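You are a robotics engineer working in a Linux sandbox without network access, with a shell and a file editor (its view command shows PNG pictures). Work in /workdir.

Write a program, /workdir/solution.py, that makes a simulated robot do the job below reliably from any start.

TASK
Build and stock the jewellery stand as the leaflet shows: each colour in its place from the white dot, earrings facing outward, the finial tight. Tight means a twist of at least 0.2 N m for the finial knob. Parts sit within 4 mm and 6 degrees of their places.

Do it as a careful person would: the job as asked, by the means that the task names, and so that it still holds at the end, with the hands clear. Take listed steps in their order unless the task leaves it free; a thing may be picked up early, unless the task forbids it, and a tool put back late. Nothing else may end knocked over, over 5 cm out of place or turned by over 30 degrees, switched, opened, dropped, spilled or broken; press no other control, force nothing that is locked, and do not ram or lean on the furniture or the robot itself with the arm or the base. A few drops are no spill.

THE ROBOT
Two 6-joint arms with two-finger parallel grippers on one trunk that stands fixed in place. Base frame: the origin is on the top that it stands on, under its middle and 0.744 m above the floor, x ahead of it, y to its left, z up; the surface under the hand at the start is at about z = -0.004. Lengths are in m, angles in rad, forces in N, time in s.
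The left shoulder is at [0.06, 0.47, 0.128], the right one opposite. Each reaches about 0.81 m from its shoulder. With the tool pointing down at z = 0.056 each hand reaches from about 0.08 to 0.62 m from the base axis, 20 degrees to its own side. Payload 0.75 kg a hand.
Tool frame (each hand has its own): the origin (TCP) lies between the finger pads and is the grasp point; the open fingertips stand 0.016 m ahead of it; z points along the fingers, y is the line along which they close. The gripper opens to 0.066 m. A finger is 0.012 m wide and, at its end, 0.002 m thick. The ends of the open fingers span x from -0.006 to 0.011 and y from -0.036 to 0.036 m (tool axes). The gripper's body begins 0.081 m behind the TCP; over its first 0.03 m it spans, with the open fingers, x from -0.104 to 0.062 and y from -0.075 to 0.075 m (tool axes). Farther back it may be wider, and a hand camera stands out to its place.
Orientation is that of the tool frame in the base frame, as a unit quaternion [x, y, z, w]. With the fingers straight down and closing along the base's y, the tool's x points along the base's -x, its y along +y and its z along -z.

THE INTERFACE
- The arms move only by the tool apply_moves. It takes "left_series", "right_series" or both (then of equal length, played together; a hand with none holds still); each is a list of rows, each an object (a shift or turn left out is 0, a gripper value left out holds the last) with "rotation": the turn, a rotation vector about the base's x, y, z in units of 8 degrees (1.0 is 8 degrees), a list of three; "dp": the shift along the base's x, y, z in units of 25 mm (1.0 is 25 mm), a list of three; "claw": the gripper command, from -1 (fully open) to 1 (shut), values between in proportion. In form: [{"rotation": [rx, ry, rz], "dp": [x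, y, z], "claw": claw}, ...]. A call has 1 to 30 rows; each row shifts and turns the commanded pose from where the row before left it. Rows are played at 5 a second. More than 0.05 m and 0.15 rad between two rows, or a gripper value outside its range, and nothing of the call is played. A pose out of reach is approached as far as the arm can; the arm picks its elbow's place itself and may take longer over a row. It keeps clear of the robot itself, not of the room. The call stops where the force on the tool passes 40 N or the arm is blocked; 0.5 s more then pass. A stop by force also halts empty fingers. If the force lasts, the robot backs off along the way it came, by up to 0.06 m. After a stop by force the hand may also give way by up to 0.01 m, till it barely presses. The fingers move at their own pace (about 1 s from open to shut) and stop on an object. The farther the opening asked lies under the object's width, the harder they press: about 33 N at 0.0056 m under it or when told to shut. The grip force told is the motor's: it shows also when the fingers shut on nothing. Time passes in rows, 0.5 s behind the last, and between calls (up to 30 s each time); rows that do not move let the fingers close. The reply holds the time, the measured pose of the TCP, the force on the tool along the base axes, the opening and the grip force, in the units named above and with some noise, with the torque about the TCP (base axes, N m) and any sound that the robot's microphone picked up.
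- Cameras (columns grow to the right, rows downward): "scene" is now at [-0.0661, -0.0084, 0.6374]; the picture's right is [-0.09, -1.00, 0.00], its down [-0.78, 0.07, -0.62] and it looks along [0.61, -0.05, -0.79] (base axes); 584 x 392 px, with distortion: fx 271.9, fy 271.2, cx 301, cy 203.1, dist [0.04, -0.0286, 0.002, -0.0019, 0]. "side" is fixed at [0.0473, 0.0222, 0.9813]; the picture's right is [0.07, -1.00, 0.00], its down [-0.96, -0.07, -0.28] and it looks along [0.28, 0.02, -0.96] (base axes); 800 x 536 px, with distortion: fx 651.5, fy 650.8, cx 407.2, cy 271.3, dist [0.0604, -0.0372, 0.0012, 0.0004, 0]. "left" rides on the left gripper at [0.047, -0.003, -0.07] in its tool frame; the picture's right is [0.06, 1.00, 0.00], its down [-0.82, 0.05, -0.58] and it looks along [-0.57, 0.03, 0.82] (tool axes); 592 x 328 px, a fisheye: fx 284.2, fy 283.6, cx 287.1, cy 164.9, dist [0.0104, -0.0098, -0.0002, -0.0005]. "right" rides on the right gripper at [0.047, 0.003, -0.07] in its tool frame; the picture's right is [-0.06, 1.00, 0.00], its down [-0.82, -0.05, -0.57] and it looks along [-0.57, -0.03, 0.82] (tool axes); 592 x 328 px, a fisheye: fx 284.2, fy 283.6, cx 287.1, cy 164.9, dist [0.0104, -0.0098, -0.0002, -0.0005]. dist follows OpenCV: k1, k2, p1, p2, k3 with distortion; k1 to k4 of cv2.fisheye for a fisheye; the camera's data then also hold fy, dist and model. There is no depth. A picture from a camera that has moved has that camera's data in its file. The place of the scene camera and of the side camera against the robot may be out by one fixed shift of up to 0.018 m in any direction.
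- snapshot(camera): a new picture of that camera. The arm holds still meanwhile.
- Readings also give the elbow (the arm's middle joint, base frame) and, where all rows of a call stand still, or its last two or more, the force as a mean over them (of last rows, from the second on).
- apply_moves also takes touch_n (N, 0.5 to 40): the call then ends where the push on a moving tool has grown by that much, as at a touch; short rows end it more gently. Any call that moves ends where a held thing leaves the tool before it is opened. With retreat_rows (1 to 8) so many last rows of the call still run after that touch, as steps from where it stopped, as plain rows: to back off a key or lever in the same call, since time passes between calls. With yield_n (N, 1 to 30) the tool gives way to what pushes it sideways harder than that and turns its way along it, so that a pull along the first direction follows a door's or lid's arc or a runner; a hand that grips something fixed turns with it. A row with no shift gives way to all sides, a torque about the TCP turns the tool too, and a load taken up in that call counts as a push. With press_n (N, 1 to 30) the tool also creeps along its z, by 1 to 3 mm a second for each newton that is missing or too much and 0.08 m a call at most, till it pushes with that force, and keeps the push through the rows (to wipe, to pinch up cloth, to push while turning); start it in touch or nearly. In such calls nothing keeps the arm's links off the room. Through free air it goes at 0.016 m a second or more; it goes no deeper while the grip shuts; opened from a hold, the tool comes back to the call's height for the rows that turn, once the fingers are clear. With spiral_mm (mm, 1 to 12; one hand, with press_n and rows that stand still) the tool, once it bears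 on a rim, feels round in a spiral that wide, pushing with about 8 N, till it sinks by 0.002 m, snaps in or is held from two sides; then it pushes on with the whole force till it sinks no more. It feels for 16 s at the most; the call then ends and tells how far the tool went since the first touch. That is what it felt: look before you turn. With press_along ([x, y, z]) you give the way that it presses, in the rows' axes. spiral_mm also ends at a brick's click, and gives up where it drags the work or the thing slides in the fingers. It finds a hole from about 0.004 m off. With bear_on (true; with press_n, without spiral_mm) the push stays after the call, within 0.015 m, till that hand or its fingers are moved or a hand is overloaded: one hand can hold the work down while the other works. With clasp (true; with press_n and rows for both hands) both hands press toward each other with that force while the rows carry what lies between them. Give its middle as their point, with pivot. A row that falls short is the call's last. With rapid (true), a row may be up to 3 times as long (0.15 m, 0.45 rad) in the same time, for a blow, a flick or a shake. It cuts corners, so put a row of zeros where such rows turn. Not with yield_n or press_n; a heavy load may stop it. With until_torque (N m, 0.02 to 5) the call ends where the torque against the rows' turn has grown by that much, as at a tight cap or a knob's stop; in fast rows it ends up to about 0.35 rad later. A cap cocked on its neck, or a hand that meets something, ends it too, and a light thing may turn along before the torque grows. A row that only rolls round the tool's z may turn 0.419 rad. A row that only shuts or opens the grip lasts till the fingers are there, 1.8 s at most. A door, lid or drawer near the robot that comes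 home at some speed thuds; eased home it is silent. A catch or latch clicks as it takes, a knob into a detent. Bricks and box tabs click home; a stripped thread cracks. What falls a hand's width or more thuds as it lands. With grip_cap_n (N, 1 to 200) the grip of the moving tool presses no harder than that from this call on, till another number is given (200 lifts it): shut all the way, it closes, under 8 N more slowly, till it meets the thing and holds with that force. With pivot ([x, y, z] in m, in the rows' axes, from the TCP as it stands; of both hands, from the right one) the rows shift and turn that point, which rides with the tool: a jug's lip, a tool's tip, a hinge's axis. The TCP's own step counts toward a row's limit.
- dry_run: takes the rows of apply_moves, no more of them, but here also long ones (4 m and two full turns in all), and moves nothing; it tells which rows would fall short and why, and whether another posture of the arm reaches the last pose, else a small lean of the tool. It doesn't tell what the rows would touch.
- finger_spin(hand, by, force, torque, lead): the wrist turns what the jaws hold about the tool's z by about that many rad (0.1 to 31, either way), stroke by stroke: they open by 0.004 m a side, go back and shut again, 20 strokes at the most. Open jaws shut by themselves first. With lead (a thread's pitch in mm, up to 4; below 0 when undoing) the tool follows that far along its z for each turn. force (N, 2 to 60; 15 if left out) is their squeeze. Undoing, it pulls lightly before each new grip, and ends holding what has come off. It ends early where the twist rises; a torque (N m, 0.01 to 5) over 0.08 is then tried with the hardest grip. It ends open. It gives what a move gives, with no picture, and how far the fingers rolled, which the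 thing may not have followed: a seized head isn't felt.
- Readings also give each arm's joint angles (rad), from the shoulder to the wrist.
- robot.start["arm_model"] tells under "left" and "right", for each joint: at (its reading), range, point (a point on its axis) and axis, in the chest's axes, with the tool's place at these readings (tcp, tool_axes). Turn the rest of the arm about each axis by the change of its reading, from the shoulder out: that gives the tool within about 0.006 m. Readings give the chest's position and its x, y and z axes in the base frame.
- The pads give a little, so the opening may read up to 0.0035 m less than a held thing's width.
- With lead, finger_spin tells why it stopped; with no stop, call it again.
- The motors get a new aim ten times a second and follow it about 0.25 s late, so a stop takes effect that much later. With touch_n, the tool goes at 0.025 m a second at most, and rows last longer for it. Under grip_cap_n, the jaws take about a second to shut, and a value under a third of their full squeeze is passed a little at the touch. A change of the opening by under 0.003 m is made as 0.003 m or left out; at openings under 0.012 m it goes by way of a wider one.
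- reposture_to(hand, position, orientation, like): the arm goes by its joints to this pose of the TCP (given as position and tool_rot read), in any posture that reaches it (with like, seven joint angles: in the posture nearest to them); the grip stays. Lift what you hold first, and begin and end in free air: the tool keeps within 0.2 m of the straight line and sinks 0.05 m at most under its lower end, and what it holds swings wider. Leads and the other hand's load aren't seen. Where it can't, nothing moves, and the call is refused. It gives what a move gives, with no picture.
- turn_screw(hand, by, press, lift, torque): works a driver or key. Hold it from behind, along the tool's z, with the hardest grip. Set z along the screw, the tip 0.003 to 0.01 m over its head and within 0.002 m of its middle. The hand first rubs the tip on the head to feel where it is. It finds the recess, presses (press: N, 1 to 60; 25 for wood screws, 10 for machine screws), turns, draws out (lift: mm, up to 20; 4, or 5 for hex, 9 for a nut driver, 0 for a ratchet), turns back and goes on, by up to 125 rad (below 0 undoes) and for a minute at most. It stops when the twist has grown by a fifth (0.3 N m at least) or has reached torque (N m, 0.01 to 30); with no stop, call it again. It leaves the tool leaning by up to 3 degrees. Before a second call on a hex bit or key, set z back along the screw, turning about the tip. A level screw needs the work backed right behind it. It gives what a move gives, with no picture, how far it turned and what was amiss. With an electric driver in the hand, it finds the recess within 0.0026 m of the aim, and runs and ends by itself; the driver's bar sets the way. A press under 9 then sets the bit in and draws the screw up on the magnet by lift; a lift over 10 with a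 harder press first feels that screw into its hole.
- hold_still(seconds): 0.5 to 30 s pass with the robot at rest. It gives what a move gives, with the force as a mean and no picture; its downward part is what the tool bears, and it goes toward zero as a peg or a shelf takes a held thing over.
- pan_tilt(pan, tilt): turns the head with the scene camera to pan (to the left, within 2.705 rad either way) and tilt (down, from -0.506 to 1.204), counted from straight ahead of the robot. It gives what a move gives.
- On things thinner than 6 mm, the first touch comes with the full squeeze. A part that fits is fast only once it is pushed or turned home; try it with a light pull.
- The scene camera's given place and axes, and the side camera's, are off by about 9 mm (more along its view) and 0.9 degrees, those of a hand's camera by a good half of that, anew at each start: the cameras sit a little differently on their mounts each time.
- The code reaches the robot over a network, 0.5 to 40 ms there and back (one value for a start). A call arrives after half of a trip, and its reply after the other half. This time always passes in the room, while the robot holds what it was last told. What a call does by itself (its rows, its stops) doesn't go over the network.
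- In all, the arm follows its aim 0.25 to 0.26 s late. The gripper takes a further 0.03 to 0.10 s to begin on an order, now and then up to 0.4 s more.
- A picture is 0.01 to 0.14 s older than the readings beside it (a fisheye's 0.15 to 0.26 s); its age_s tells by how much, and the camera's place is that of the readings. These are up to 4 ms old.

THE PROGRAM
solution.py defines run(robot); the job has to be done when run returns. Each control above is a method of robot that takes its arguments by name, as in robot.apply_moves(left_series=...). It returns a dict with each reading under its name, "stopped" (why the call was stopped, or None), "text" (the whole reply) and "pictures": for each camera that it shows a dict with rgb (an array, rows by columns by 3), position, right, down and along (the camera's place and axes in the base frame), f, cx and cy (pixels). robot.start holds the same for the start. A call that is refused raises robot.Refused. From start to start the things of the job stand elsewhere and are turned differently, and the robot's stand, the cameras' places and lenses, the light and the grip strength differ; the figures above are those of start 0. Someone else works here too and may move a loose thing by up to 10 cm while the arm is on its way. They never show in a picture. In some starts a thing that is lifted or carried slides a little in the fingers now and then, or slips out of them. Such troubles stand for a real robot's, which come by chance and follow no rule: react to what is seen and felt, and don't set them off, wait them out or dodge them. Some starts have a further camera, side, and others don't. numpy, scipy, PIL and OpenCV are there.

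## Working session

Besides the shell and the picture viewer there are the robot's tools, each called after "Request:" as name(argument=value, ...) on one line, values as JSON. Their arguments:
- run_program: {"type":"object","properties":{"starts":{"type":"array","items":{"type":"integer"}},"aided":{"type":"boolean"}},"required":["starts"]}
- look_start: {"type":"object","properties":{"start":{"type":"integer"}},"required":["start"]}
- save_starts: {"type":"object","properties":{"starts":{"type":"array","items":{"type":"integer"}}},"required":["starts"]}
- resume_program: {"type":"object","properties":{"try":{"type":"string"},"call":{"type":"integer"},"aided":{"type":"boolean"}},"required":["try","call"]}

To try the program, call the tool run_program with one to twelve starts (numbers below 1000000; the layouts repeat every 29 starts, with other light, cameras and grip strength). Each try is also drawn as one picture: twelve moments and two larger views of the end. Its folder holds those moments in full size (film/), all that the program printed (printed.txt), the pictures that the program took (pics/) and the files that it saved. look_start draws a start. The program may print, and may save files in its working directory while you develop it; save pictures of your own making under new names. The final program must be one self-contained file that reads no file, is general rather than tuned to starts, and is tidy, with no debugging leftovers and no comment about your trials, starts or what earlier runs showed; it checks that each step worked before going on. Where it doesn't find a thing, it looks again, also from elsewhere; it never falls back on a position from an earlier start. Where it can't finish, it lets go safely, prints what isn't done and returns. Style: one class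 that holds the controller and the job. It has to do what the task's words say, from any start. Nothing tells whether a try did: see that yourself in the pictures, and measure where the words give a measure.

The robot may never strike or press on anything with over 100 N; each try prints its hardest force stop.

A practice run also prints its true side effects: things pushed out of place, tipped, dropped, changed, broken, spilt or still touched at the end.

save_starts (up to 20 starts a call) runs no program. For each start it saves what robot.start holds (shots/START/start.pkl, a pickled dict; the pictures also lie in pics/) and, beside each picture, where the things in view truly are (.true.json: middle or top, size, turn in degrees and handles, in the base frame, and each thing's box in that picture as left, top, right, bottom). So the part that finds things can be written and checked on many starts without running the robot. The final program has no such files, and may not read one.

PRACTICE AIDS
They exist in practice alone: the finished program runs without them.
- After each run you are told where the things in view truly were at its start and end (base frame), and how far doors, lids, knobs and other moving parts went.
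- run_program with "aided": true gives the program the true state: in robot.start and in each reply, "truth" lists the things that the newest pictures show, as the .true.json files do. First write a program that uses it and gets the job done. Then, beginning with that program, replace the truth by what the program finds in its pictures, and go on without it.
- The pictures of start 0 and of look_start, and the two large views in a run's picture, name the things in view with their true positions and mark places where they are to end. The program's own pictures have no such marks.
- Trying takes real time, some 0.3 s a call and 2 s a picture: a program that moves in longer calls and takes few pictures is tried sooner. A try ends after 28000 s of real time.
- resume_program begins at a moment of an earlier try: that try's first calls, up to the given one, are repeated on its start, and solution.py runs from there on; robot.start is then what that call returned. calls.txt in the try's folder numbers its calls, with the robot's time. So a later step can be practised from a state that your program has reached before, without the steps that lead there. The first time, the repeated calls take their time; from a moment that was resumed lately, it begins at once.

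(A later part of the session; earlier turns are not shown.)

Request:
run_program(starts=[62,63,64,66], aided=true)

```text
start 62: the program ran to its end; ended at 1864 s after 1131 calls; force stops 0; side effects: js card green is still touched; picture: runs/029_start62/film.png
truly, at the start (base frame, m): jewellery stand base middle [0.231, -0.053, 0.012], turned -87.0 degrees; stand post middle [0.383, -0.018, 0.098], turned -171.0 degrees; ring tier middle [0.385, 0.144, 0.029], turned 16.0 degrees; header sign middle [0.474, 0.281, 0.012], turned -15.0 degrees; ring cone middle [0.494, -0.094, 0.024], turned 23.0 degrees; resin ring middle [0.369, -0.461, 0.004], turned 49.0 degrees; ring cone middle [0.437, -0.176, 0.024], turned 94.0 degrees; resin ring middle [0.295, -0.187, 0.004], turned -36.0 degrees; ring cone middle [0.514, -0.3, 0.024], turned -69.0 degrees; resin ring middle [0.264, -0.422, 0.004], turned 33.0 degrees; ring cone middle [0.307, -0.242, 0.024], turned -1.0 degrees; resin ring middle [0.225, -0.369, 0.004], turned -102.0 degrees; drop earring card middle [0.256, 0.203, 0.033], turned -92.0 degrees; drop earring card middle [0.206, 0.134, 0.033], turned -92.0 degrees; drop earring card middle [0.21, 0.275, 0.033], turned -92.0 degrees; drop earring card middle [0.254, 0.133, 0.033], turned -92.0 degrees
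truly, at the end (base frame, m): jewellery stand base middle [0.231, -0.052, 0.012], turned -87.0 degrees; stand post middle [0.432, 0.088, 0.015], turned -62.0 degrees; ring tier middle [0.385, 0.144, 0.029], turned 16.0 degrees; header sign middle [0.474, 0.281, 0.012], turned -15.0 degrees; ring cone middle [0.494, -0.094, 0.024], turned 23.0 degrees; resin ring middle [0.369, -0.461, 0.004], turned 49.0 degrees; ring cone middle [0.437, -0.176, 0.024], turned 94.0 degrees; resin ring middle [0.295, -0.187, 0.004], turned -36.0 degrees; ring cone middle [0.514, -0.3, 0.024], turned -69.0 degrees; resin ring middle [0.264, -0.422, 0.004], turned 33.0 degrees; ring cone middle [0.307, -0.242, 0.024], turned -1.0 degrees; resin ring middle [0.225, -0.369, 0.004], turned -102.0 degrees; drop earring card middle [0.256, 0.203, 0.033], turned -92.0 degrees; drop earring card middle [0.206, 0.134, 0.033], turned -92.0 degrees; drop earring card middle [0.21, 0.275, 0.033], turned -92.0 degrees; drop earring card middle [0.243, -0.495, 0.318], turned 171.0 degrees
green card: it slipped from the fingers; green card: it does not go in; green card: it does not go in; green card: it does not go in; green card: it does not go in; green card: it does not go in; FAIL green card
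[2, 2, 2, 131]
fitted 0 cpu 93

start 63: the program ran to its end; ended at 1036 s after 460 calls; force stops 0; side effects: none; picture: runs/029_start63/film.png
truly, at the start (base frame, m): jewellery stand base middle [0.284, 0.121, 0.01], turned -23.0 degrees; stand post middle [0.317, -0.24, 0.097], turned -73.0 degrees; ring tier middle [0.423, 0.391, 0.028], turned -72.0 degrees; header sign middle [0.546, -0.041, 0.01], turned -105.0 degrees; ring cone middle [0.223, -0.107, 0.022], turned 91.0 degrees; resin ring middle [0.278, -0.295, 0.002], turned -112.0 degrees; ring cone middle [0.211, -0.242, 0.022], turned -116.0 degrees; resin ring middle [0.091, -0.187, 0.002], turned -32.0 degrees; ring cone middle [0.294, -0.058, 0.007], turned -134.0 degrees; resin ring middle [0.173, -0.121, 0.002], turned 2.0 degrees; ring cone middle [0.254, -0.204, 0.022], turned 52.0 degrees; resin ring middle [0.453, -0.266, 0.002], turned 113.0 degrees; drop earring card middle [0.25, 0.378, 0.032], turned -114.0 degrees; drop earring card middle [0.177, 0.331, 0.032], turned -114.0 degrees; drop earring card middle [0.235, 0.463, 0.032], turned -114.0 degrees; drop earring card middle [0.221, 0.312, 0.032], turned -114.0 degrees
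truly, at the end (base frame, m): jewellery stand base middle [0.283, 0.121, 0.01], turned -23.0 degrees; stand post middle [0.317, -0.24, 0.097], turned -73.0 degrees; ring tier middle [0.423, 0.391, 0.028], turned -72.0 degrees; header sign middle [0.546, -0.041, 0.01], turned -105.0 degrees; ring cone middle [0.223, -0.107, 0.022], turned 91.0 degrees; resin ring middle [0.278, -0.295, 0.002], turned -112.0 degrees; ring cone middle [0.211, -0.242, 0.022], turned -116.0 degrees; resin ring middle [0.091, -0.187, 0.002], turned -32.0 degrees; ring cone middle [0.294, -0.058, 0.007], turned -134.0 degrees; resin ring middle [0.173, -0.121, 0.002], turned 2.0 degrees; ring cone middle [0.254, -0.204, 0.022], turned 52.0 degrees; resin ring middle [0.453, -0.266, 0.002], turned 113.0 degrees; drop earring card middle [0.225, 0.077, 0.037], turned -53.0 degrees; drop earring card middle [0.244, 0.12, 0.023], turned -38.0 degrees; drop earring card middle [0.351, 0.093, 0.037], turned 67.0 degrees; drop earring card middle [0.281, 0.324, 0.0], turned 142.0 degrees
green card: it slipped from the fingers; green card: the fingers missed it; green card: the fingers missed it; green card: the fingers missed it; green card: the fingers missed it; green card: the fingers missed it; FAIL green card
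yellow card: it slipped from the fingers; OK yellow card
orange card: it slipped from the fingers; orange card: neither hand can bring it there; orange card: neither hand can bring it there; orange card: neither hand can bring it there; orange card: neither hand can bring it there; orange card: neither hand can bring it there; FAIL orange card
red card: it slipped from the fingers; OK red card
[2, 90, 3, 90]
fitted 2 cpu 160

start 64: the program ran to its end; ended at 2359 s after 1185 calls; force stops 0; side effects: none; picture: runs/029_start64/film.png
truly, at the start (base frame, m): jewellery stand base middle [0.246, -0.054, 0.011], turned -180.0 degrees; stand post middle [0.446, -0.145, 0.093], turned 140.0 degrees; ring tier middle [0.397, 0.115, 0.028], turned -100.0 degrees; header sign middle [0.462, -0.065, 0.011], turned -90.0 degrees; ring cone middle [0.252, -0.265, 0.022], turned 126.0 degrees; resin ring middle [0.251, -0.438, 0.003], turned 150.0 degrees; ring cone middle [0.222, -0.308, 0.022], turned -1.0 degrees; resin ring middle [0.352, -0.211, 0.003], turned -117.0 degrees; ring cone middle [0.182, -0.214, 0.022], turned -133.0 degrees; resin ring middle [0.385, -0.12, 0.003], turned 61.0 degrees; ring cone middle [0.497, -0.367, 0.022], turned 140.0 degrees; resin ring middle [0.095, -0.203, 0.003], turned -89.0 degrees; drop earring card middle [0.299, 0.165, 0.031], turned -95.0 degrees; drop earring card middle [0.249, 0.101, 0.031], turned -95.0 degrees; drop earring card middle [0.26, 0.235, 0.031], turned -95.0 degrees; drop earring card middle [0.294, 0.098, 0.031], turned -95.0 degrees
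truly, at the end (base frame, m): jewellery stand base middle [0.246, -0.054, 0.011], turned -180.0 degrees; stand post middle [0.446, -0.145, 0.093], turned 140.0 degrees; ring tier middle [0.397, 0.115, 0.028], turned -100.0 degrees; header sign middle [0.462, -0.065, 0.011], turned -90.0 degrees; ring cone middle [0.252, -0.265, 0.022], turned 126.0 degrees; resin ring middle [0.251, -0.438, 0.003], turned 150.0 degrees; ring cone middle [0.222, -0.308, 0.022], turned -1.0 degrees; resin ring middle [0.352, -0.211, 0.003], turned -117.0 degrees; ring cone middle [0.182, -0.214, 0.022], turned -133.0 degrees; resin ring middle [0.385, -0.12, 0.003], turned 61.0 degrees; ring cone middle [0.497, -0.367, 0.022], turned 140.0 degrees; resin ring middle [0.095, -0.203, 0.003], turned -89.0 degrees; drop earring card middle [0.28, 0.003, 0.036], turned 150.0 degrees; drop earring card middle [0.2, 0.04, 0.014], turned -80.0 degrees; drop earring card middle [0.211, 0.005, 0.036], turned -150.0 degrees; drop earring card middle [0.212, -0.113, 0.036], turned -30.0 degrees
green card: it slipped from the fingers; green card: it does not go in; green card: it does not go in; green card: it did not stay in its place; OK green card
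yellow card: it slipped from the fingers; yellow card: it cannot be found; yellow card: it cannot be found; yellow card: it cannot be found; yellow card: it cannot be found; yellow card: it cannot be found; FAIL yellow card
orange card: it slipped from the fingers; OK orange card
red card: it slipped from the fingers; OK red card
[3, 90, 1, 1]
fitted 3 cpu 261

start 66: the program ran to its end; ended at 918 s after 346 calls; force stops 0; side effects: none; picture: runs/029_start66/film.png
truly, at the start (base frame, m): jewellery stand base middle [0.19, 0.131, 0.008], turned -106.0 degrees; stand post middle [0.412, 0.085, 0.095], turned -9.0 degrees; ring tier middle [0.43, 0.366, 0.026], turned 100.0 degrees; header sign middle [0.348, 0.151, 0.008], turned -84.0 degrees; ring cone middle [0.307, -0.129, 0.02], turned -32.0 degrees; resin ring middle [0.352, -0.286, 0.0], turned 98.0 degrees; ring cone middle [0.192, -0.109, 0.02], turned -85.0 degrees; resin ring middle [0.269, -0.077, 0.0], turned -4.0 degrees; ring cone middle [0.282, -0.278, 0.02], turned -151.0 degrees; resin ring middle [0.454, 0.04, 0.0], turned 178.0 degrees; ring cone middle [0.435, -0.193, 0.02], turned -94.0 degrees; resin ring middle [0.49, 0.137, 0.0], turned -78.0 degrees; drop earring card middle [0.27, 0.392, 0.03], turned -122.0 degrees; drop earring card middle [0.192, 0.356, 0.03], turned -122.0 degrees; drop earring card middle [0.268, 0.479, 0.03], turned -122.0 degrees; drop earring card middle [0.232, 0.331, 0.03], turned -122.0 degrees
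truly, at the end (base frame, m): jewellery stand base middle [0.19, 0.131, 0.008], turned -106.0 degrees; stand post middle [0.412, 0.085, 0.095], turned -9.0 degrees; ring tier middle [0.43, 0.366, 0.026], turned 100.0 degrees; header sign middle [0.348, 0.151, 0.008], turned -84.0 degrees; ring cone middle [0.307, -0.129, 0.02], turned -32.0 degrees; resin ring middle [0.352, -0.286, 0.0], turned 98.0 degrees; ring cone middle [0.192, -0.109, 0.02], turned -85.0 degrees; resin ring middle [0.269, -0.077, 0.0], turned -4.0 degrees; ring cone middle [0.282, -0.278, 0.02], turned -151.0 degrees; resin ring middle [0.454, 0.04, 0.0], turned 178.0 degrees; ring cone middle [0.435, -0.193, 0.02], turned -94.0 degrees; resin ring middle [0.49, 0.137, 0.0], turned -78.0 degrees; drop earring card middle [0.27, 0.392, 0.03], turned -122.0 degrees; drop earring card middle [0.192, 0.356, 0.03], turned -122.0 degrees; drop earring card middle [0.348, 0.368, -0.002], turned 162.0 degrees; drop earring card middle [0.239, 0.077, 0.035], turned 44.0 degrees
green card: it cannot be found; green card: it slipped from the fingers; OK green card
yellow card: it slipped from the fingers; yellow card: it is not where it was seen; yellow card: it is not where it was seen; yellow card: it is not where it was seen; yellow card: it is not where it was seen; yellow card: it is not where it was seen; FAIL yellow card
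[2, 2, 90, 2]
fitted 1 cpu 120
```

```bash
cd /workdir && ls && ls dev && wc -l dev/src/*.py && cat solution.py
```

```text
dev
pics
runs
shots
solution.py
start0
__pycache__
ba.py
bm0.py
bm1.py
bm2.py
build.sh
c1.py
c2.py
c3.py
collect.py
core.py
d1.py
d2.py
d3.py
d4.py
d5.py
d6.py
dbg.py
drop.py
e1.py
e2.py
e3.py
e4.py
e5.py
ed.py
f1.py
f2.py
f3.py
f4.py
f5.py
fr.py
g1.py
g2.py
g3.py
g4.py
g5.py
g6.py
g7.py
geo.py
j1.py
k0.py
l1.py
l2.py
lib0.py
m1.py
m2.py
mont.py
ov.py
p1.py
p2.py
p3.py
p4.py
raw.py
rec.py
rp.py
sh.py
sm.py
sol_dev.py
src
src_ctx3
src_ctx4
src_ctx5
t.py
truth.py
up.py
util.py
vis0.py
  144 dev/src/1_geom.py
  160 dev/src/2_shapes.py
  285 dev/src/3_vision.py
   57 dev/src/3z_job.py
  191 dev/src/4_est.py
  162 dev/src/5_move.py
  297 dev/src/6_find.py
  346 dev/src/7_hands.py
   59 dev/src/8_work.py
 1701 total
import os; os.environ['OPENBLAS_NUM_THREADS']='1'
import sys; sys.path.insert(0,'/workdir/dev')
from drop import *
class X(Drop):
    def job(s): s.trial([0,3,4,5],[0,3,4,5]); s.snap(); print([x['tilt'] for x in s.robot.truth if kind(x)=='card'])
def run(robot): go(robot,'job',X)
```

```bash
cd /workdir && cat dev/src/8_work.py
```

```text
    # The job.

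    def bring(self, arm, seat):
        """Brings the held part to a seat or, if the hand cannot get there, to a halt."""
        if arm.held.kind == "card" and arm.held.fallen:
            arm = self.hand_over(arm)
        self.insert(arm, [seat] + self.halts(arm.held))

    def fit_next(self):
        """Takes the next part to its seat, by way of a halt if need be."""
        for arm in self.arms:
            if arm.held:
                self.confirm(self.the("base"))
                self.bring(arm, self.task.seat)
        task = self.task
        if not task or not any(thing is task.thing for thing in self.spares(task.part)):
            part, thing = self.pair()
            task = self.task = Record(part=part, thing=thing, seat=self.seat(part))
        for _ in range(6):
            if task.thing.seat is task.seat:
                task.thing.fitted, self.task = True, None
                self.to_do = [part for part in self.to_do if part is not task.part]
                return
            if not self.is_there(task.thing):
                self.forget(task.thing)
            if not any(thing is task.thing for thing in self.spares(task.part)):
                raise Unfinished("it cannot be found")
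            arm, grasp, hold, target = self.plan(task.thing, task.seat)
            self.pick(arm, task.thing, grasp, hold)
            self.bring(arm, target)
        raise Unfinished("it cannot be brought there")

    def persist(self, step, tries):
        """Runs a step until it has worked."""
        for _ in range(tries - 1):
            with suppress(Unfinished):
                return step()
        return step()

    def work(self):
        try:
            self.prepare()
            while self.to_do:
                self.persist(self.fit_next, 7)
            self.persist(self.tighten, 3)
        except (Unfinished, self.robot.Refused) as trouble:
            names = [part.name for part in self.to_do] + ["tightening the finial"]
            print("Stopped at: %s (%s). Not done: %s." % (names[0], trouble, ", ".join(names)))
        for arm in self.arms:
            with suppress(Unfinished):
                if arm.held:
                    rests = frame(), grounded(arm.held.form, self.pose(arm.held))
                    self.insert(arm, [spot for rest in rests for spot in self.spots(arm.held, rest)])
        with suppress(Unfinished):
            self.park()


def run(robot):
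    StandBuilder(robot).work()
```

```bash
cd /workdir && cat dev/src/1_geom.py dev/src/2_shapes.py
```

```text
"""Builds and stocks the jewellery stand.

The parts are found and measured by fitting the edges of their shapes to camera pictures.
One Kalman filter holds their poses together with the errors of the arms and cameras.
Each part is looked at before it is taken, in the fingers, and again once it is let go.
"""
from contextlib import contextmanager, suppress
from copy import copy
from itertools import islice
from types import SimpleNamespace as Record

import cv2
import numpy as np
from scipy.optimize import linear_sum_assignment
from scipy.spatial.transform import Rotation

MM, DEG = 1e-3, np.pi / 180
UP = np.array([0.0, 0.0, 1.0])


# Poses are 4 x 4 matrices; these helpers take single ones or stacks of them.

def norm(v):
    return np.sqrt(np.einsum("...i,...i", v, v))


def unit(v):
    return v / (norm(v)[..., None] + 1e-12)


def frame(p=(0, 0, 0), R=np.eye(3)):
    p = np.asarray(p, float)
    M = np.zeros(np.broadcast_shapes(p.shape[:-1], R.shape[:-2]) + (4, 4))
    M[..., :3, :3], M[..., :3, 3], M[..., 3, 3] = R, p, 1
    return M


def turn(axis, angle):
    i, j = (axis + 1) % 3, (axis + 2) % 3
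    M = np.zeros(np.shape(angle) + (4, 4)) + np.eye(4)
    M[..., i, i] = M[..., j, j] = np.cos(angle)
    M[..., j, i], M[..., i, j] = np.sin(angle), -np.sin(angle)
    return M


def motion(x):
    """The pose for a shift and a rotation vector, given as six numbers."""
    x = np.array(x, float)
    R = Rotation.from_rotvec(x[..., 3:].reshape(-1, 3)).as_matrix()
    return frame(x[..., :3], R.reshape(x.shape[:-1] + (3, 3)))


def twist(M):
    """The shift and rotation vector of a pose."""
    w = Rotation.from_matrix(M[..., :3, :3].reshape(-1, 3, 3)).as_rotvec()
    return np.concatenate([M[..., :3, 3], w.reshape(M.shape[:-2] + (3,))], -1)


def inverse(M):
    R = np.swapaxes(M[..., :3, :3], -1, -2)
    return frame(-(R @ M[..., :3, 3:])[..., 0], R)


def carry(M, points):
    """Points (n x 3) moved by a pose, or by each pose of a stack."""
    return points @ np.swapaxes(M[..., :3, :3], -1, -2) + M[..., None, :3, 3]


def heading(v):
    return np.arctan2(v[..., 1], v[..., 0])


def lean(M):
    return np.arccos(np.clip(M[..., 2, 2], -1, 1))


# The arm: waist, shoulder, elbow, forearm roll, wrist pitch and wrist roll.

JOINTS = [0, 1, 3, 4, 5, 6]
UPPER_ARM, CRANK, FOREARM, HAND = 0.30594, 0.1974, 0.3, 0.1998
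LOWER = np.array([-1.9, -1.3, 0.5, -2.7, 0.2, -2.95])
UPPER = np.array([1.9, 1.17, 2.95, 2.7, 2.12, 2.95])
WEIGHTS = (0, 0, 8, 8.3, 0, 3.2)
GIVE = np.array([0, 3.4, 1.7, 12, 8, 0]) * 1e-3
FRICTION_LAG = np.array([2.5, 15.5, 7.5, 2, 3.5, 3]) * 1e-3
WIDEST = 0.066
PAD = np.array([4, 0, 10.5]) * MM
HEAD = np.array([-0.1, 0, 0.6])
PARKED = np.array([-0.1, -0.55, 1.7, 0, 1.8, 0])
OFFERING = np.array([1.15, -0.35, 1.95, 0, 0.35, 0])

# Balls (x, y, z, radius in mm) that cover a shut finger and the rest of the hand.
FINGER_BALLS = np.array([[1, 1.2, 13.5, 2], [7.5, 1.2, 13.5, 2], [-1, 3, 6, 3], [8, 3, 6, 3], [-3, 5.5, -3, 5],
                         [8, 6, -3, 5], [-6, 9, -15, 7], [9, 9, -15, 7], [-10, 13, -30, 10], [9, 13, -30, 10],
                         [-16, 16, -50, 14], [13, 16, -50, 14], [-18, 16, -70, 15], [10, 16, -70, 15]]) * MM
HAND_BALLS = np.array([[0, -55, -103, 27], [0, -20, -103, 27], [0, 20, -103, 27], [0, 55, -103, 27],
                       [50, 0, -79, 14], [40, 0, -100, 15], [-80, 0, -103, 30], [-45, 0, -125, 22],
                       [0, 0, -140, 40], [0, 0, -195, 55]]) * MM


def links(shoulder, q):
    """The frames of the six links for joint angles q; the last one is the tool's."""
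    q = np.moveaxis(np.asarray(q, float), -1, 0)
    waist = shoulder @ turn(2, q[0])
    upper = waist @ turn(1, q[1] + CRANK)
    fore = upper @ frame(UP * UPPER_ARM) @ turn(1, q[2] - CRANK)
    wrist = fore @ frame(UP * FOREARM) @ turn(2, q[3])
    hand = wrist @ turn(1, q[4])
    return [waist, upper, fore, wrist, hand, hand @ frame(UP * HAND) @ turn(2, q[5])]


def joints(M):
    """Joint angles for tool poses in the shoulder's axes, elbow up. A pose out of reach gives angles out of range."""
    wrist = M[..., :3, 3] - HAND * M[..., :3, 2]
    d, waist = norm(wrist), heading(wrist)
    slope = np.arccos(wrist[..., 2] / d)
    spare = UPPER_ARM ** 2 - FOREARM ** 2
    upper = slope - np.arccos(np.clip((d * d + spare) / (2 * UPPER_ARM * d), -1, 1)) - CRANK
    fore = slope + np.arccos(np.clip((d * d - spare) / (2 * FOREARM * d), -1, 1))
    R = turn(1, -fore) @ turn(2, -waist) @ M
    roll = np.arctan2(R[..., 2, 1], -R[..., 2, 0])
    return np.stack([waist, upper, fore - upper, heading(R[..., :3, 2]), lean(R), roll], -1)


def slack(q):
    """How far the joints are from the nearest limit."""
    return np.minimum(q - LOWER, UPPER - q).min(-1)


def droop(q):
    """How far the joints give way under the arm's weight."""
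    frames = links(np.eye(4), q[..., None, :] + np.eye(7, 6, -1) * 1e-4)
    energy = sum(weight * M[..., 2, 3] for weight, M in zip(WEIGHTS, frames))
    return GIVE * (energy[..., :1] - energy[..., 1:]) / 1e-4


def approaches(tilts, ways=range(0, 360, 15)):
    """Tool orientations: fingers down, turned several ways, and tilted about the closing line (degrees)."""
    return turn(2, np.array(ways) * DEG)[:, None] @ turn(1, np.pi + np.array(tilts) * DEG)


def raised(tool, height):
    """A tool pose drawn back as nearly upward as the fingers' faces allow."""
    return frame(unit(UP - tool[..., :3, 1] * tool[..., 2:3, 1]) * height) @ tool
# Shapes, in mm at nominal size, standing on z = 0. A solid is a box (1, half x, half y, z0, z1) or a
# frustum (0, r0, r1, z0, z1). An edge sample is (point, tangent, polarity, length); polarity 1 marks
# the rim of a darker patch and -1 that of a lighter one.

def line(a, b, step, polarity=0):
    a, b = np.array(a, float), np.array(b, float)
    n = int(np.ceil(norm(b - a) / step))
    t = (np.arange(n)[:, None] + 0.75) / (n + 0.5)
    return np.c_[a + (b - a) * t, np.tile(np.r_[unit(b - a), polarity, norm(b - a) / n], (n, 1))]


def circle(r, z, step, polarity=0):
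    n = max(10, int(2 * np.pi * r / step))
    a, one = (np.arange(n) + 0.5) * 2 * np.pi / n, np.ones(n)
    return np.c_[r * np.cos(a), r * np.sin(a), z * one, -np.sin(a), np.cos(a), 0 * one,
                 polarity * one, 2 * np.pi * r / n * one]


def oblong(x, y, z, step, polarity=0):
    corners = [(-x, -y, z), (x, -y, z), (x, y, z), (-x, y, z)]
    return np.vstack([line(corners[k - 1], corners[k], step, polarity) for k in range(4)])


def around(edges, radius, angles):
    """Copies of edges, set out at a radius in several directions."""
    places = turn(2, np.array(angles) * DEG) @ frame((radius, 0, 0))
    return np.vstack([np.c_[carry(M, edges[:, :3]), edges[:, 3:6] @ M[:3, :3].T, edges[:, 6:]] for M in places])


def shape(step, folds, turned=(), boxes=(), marks=(), crease=0.3):
    """A shape that looks the same in so many turns about its z; 24 stands for a round one."""
    solids, edges, flanks = [(1, *box) for box in boxes], list(marks), [np.zeros((0, 8))]
    for x, y, z0, z1 in boxes:
        edges += [oblong(x, y, z, step) for z in (z0, z1)]
        edges += [line((a, b, z0), (a, b, z1), step) for a in (-x, x) for b in (-y, y)]
    for profile in turned:
        slopes = np.r_[0, heading(np.diff(profile, axis=0)), np.pi]
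        edges += [circle(r, z, step) for (r, z), bend in zip(profile, np.diff(slopes)) if bend > 0.5]
        for (r0, z0), (r1, z1) in zip(profile, profile[1:]):
            if z1 > z0:
                solids.append((0, r0, r1, z0, z1))
                flanks.append(line((r0, 0, z0), (r1, 0, z1), step))
    solids, metres = np.array(solids) * [1, MM, MM, MM, MM], [MM, MM, MM, 1, 1, 1, 1, MM]
    reach = np.where(solids[:, 0], norm(solids[:, 1:3]), solids[:, 1:3].max(1))
    return Record(solids=solids, edges=np.vstack(edges) * metres, flanks=np.vstack(flanks) * metres,
                  folds=folds, crease=crease, height=solids[:, 4].max(), radius=reach.max())


RACK_GRID = [(x, y) for x in (-72.4, 0, 72.4) for y in (-24, 24)]
SHAPES = {
    "base": shape(6, 6, [[(98.6, 1.8), (98.8, 25.5)]],
                  marks=[around(oblong(2, 20.9, 24.5, 4, 1), 71.9, range(0, 360, 60)), oblong(9.35, 9.35, 24.5, 3.3, 1)]),
    "post": shape(3, 4, [[(16, 18), (16, 21.5), (11, 30.5), (11, 91), (16, 99.5), (16, 103)], [(3, 191), (3, 200.7)]],
                  [(9, 9, 0, 18), (6.1, 6.1, 103, 191)]),
    "tier": shape(4, 4, [[(58.5, 1.8), (58.5, 12.1), (13, 12.1), (13, 62)]],
                  marks=[oblong(6.3, 6.3, 62, 2.7, 1), around(circle(4.2, 12.1, 3, 1), 43.9, range(45, 360, 90))]),
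    "cone": shape(2, 24, [[(3.8, 0), (3.8, 10), (12.45, 10), (12.45, 16), (7.6, 16), (7.6, 25), (5.6, 46.5), (3.1, 50)]]),
    "ring": shape(2, 24, [[(11.65, 0), (11.65, 10)]], marks=[circle(8.9, 10, 2)], crease=1.5),
    "sign": shape(3, 2, boxes=[(46, 11, 0, 26)], marks=[oblong(6.3, 6.3, 26, 2.3, 1)]),
    "card": shape(2, 1, boxes=[(20, 1.5, 0, 60)],
                  marks=[line((x, -1.5, z), (x, 1.5, z), 2) for x in (-20, 20) for z in (0, 60)] * 2),
    "finial": shape(2, 24, [[(9.8, 0), (9.8, 9.6), (8.5, 12), (13.4, 14.7), (13.4, 23.6), (4, 31.2)]]),
    "rack": shape(5, 2, boxes=[(105, 42.3, 0, 19)],
                  marks=[line((x - 20, y, 65), (x + 20, y, 65), 5) for x, y in RACK_GRID]),
    "block": shape(5, 2, boxes=[(82, 50, 0, 23.6)]),
    "trunk": shape(50, 24, [[(62, 0), (62, 20), (50, 20), (50, 70)]]),
    "neck": shape(50, 24, [[(28, 0), (28, 380)]]),
    "pedestal": shape(50, 4, [[(70, 0), (70, 160)]], [(105, 105, 0, 50)]),
}
RING_RIM, RING_HOLE = (circle(r, 10, 3)[:, :3] * MM for r in (10.2, 8.9))
DOT = around(circle(3, 26.5, 2), 88.9, [270])[:, :3] * MM
RACK_SLOTS = frame(np.array([(x, y, 5) for x, y in RACK_GRID]) * MM)
CARD_HEAD = line((-14, 0, 53), (14, 0, 53), 3)[:, :3] * MM
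EARRINGS = np.array([(x + aside, -2.5, z) for z in range(28, 37) for x in (-8.3, 8.3) for aside in (-8.3, 0, 8.3)]) * MM
HOOKS = np.array([(x + aside, -2.5, z) for z in range(42, 49) for x in (-9, -8, 8, 9) for aside in (-4, 0, 4)]) * MM


def leaflet(size):
    grid = [line((x, -1, 8), (x, -1, 256 * size), 15) for x in (-65 * size, 65 * size)]
    grid += [line((-192 * size, -1, z * size), (192 * size, -1, z * size), 15) for z in (89, 173, 256)]
    board = shape(15, 1, boxes=[(199 * size, 1, 0, 290 * size)], marks=grid, crease=0.8)
    return board, turn(2, -90 * DEG) @ turn(0, -27 * DEG), 60 * DEG


def grounded(form, M):
    """The pose in which a shape, turned like M, touches the ground with its middle over the origin."""
    M = frame(R=M[:3, :3]) @ frame(-UP * form.height / 2)
    return frame(-UP * carry(M, form.edges[:, :3])[:, 2].min()) @ M


def tipped(kind, axis, angle, period):
    return SHAPES[kind], grounded(SHAPES[kind], turn(axis, angle * DEG)), period * DEG


# The ways in which each kind may rest on the table: its shape, its pose, and the range of turns to search.
RESTS = {kind: [(form, frame(), 2 * np.pi / form.folds)] for kind, form in SHAPES.items()}
RESTS["leaflet"] = [leaflet(1.055 ** k) for k in range(5)]
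RESTS["block"] += [tipped("block", axis, 90, 180) for axis in (0, 1)]
RESTS["cone"] += [tipped("cone", 1, 102.5, 360)]
RESTS["post"] += [tipped("post", 1, 90, 360)]


def flips(form):
    """A shape's own pose, and that pose turned by half a turn about the z, x and y through its middle."""
    middle = frame(UP * form.height / 2)
    return middle @ np.array([frame()] + [turn(axis, np.pi) for axis in (2, 0, 1)]) @ inverse(middle)


def extent(form, rest):
    """How far a resting shape reaches out over the table."""
    return norm(carry(rest, form.edges[:, :3])[:, :2]).max()


def outline(form, eye):
    """The edge samples of a shape, with the flanks of its round solids as seen from eye."""
    r, _, z, dr, _, dz, polarity, length = np.tile(form.flanks, (2, 1)).T
    graze = (r + dr / dz * (eye[2] - z)) / (norm(eye[:2]) + 1e-9)
    a = heading(eye) + np.repeat([-1, 1], len(form.flanks)) * np.arccos(np.clip(graze, -1, 1))
    c, s = np.cos(a), np.sin(a)
    return np.vstack([form.edges, np.c_[r * c, r * s, z, dr * c, dr * s, dz, polarity, length * (abs(graze) < 0.97)]])


def corners(solid):
    is_box, a, b, z0, z1 = solid
    if is_box:
        return np.array([(x, y, z) for x in (-a, a) for y in (-b, b) for z in (z0, z1)])
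    return np.vstack([circle(a, z0, a / 2), circle(b, z1, b / 2)])[:, :3]


def blocked(solids, p, d, skin=0.1 * MM):
    """Which of the segments from p to p + d pass through one of the solids."""
    is_box, a, b, z0, z1 = solids.T[..., None]
    d = np.where(abs(d) < 1e-9, 1e-9, d)

    def between(k, low, high, t0, t1):
        u, v = (low + skin - p[:, k]) / d[:, k], (high - skin - p[:, k]) / d[:, k]
        return np.maximum(t0, np.minimum(u, v)), np.minimum(t1, np.maximum(u, v))

    t0, t1 = between(2, z0, z1, 0, 1)
    enter, leave = between(1, -b, b, *between(0, -a, a, t0, t1))
    speed, taper = norm(d[:, :2]), (b - a) / (z1 - z0)
    nearest = -(p[:, :2] * d[:, :2]).sum(1) / speed ** 2
    miss, growth = norm(p[:, :2] + d[:, :2] * nearest[:, None]), taper * d[:, 2]
    t = np.clip(nearest + growth * miss / speed / np.sqrt(np.maximum(speed ** 2 - growth ** 2, 1e-18)), t0, t1)
    inside = np.hypot(miss, speed * (t - nearest)) < a + taper * (p[:, 2] - z0) + growth * t - skin
    return np.where(is_box, enter < leave, (t0 < t1) & inside).any(0)


def distance(solids, points):
    """The distance of each point from the nearest of the solids."""
    x, y, z = np.moveaxis(points, -1, 0)
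    r, best = np.hypot(x, y), np.inf
    for is_box, a, b, z0, z1 in solids:
        level = np.clip(z, z0, z1)
        if is_box:
            aside = np.hypot(np.maximum(abs(x) - a, 0), np.maximum(abs(y) - b, 0))
        else:
            aside = np.maximum(r - a - (b - a) * (level - z0) / (z1 - z0), 0)
        best = np.minimum(best, aside ** 2 + (z - level) ** 2)
    return np.sqrt(best)
```

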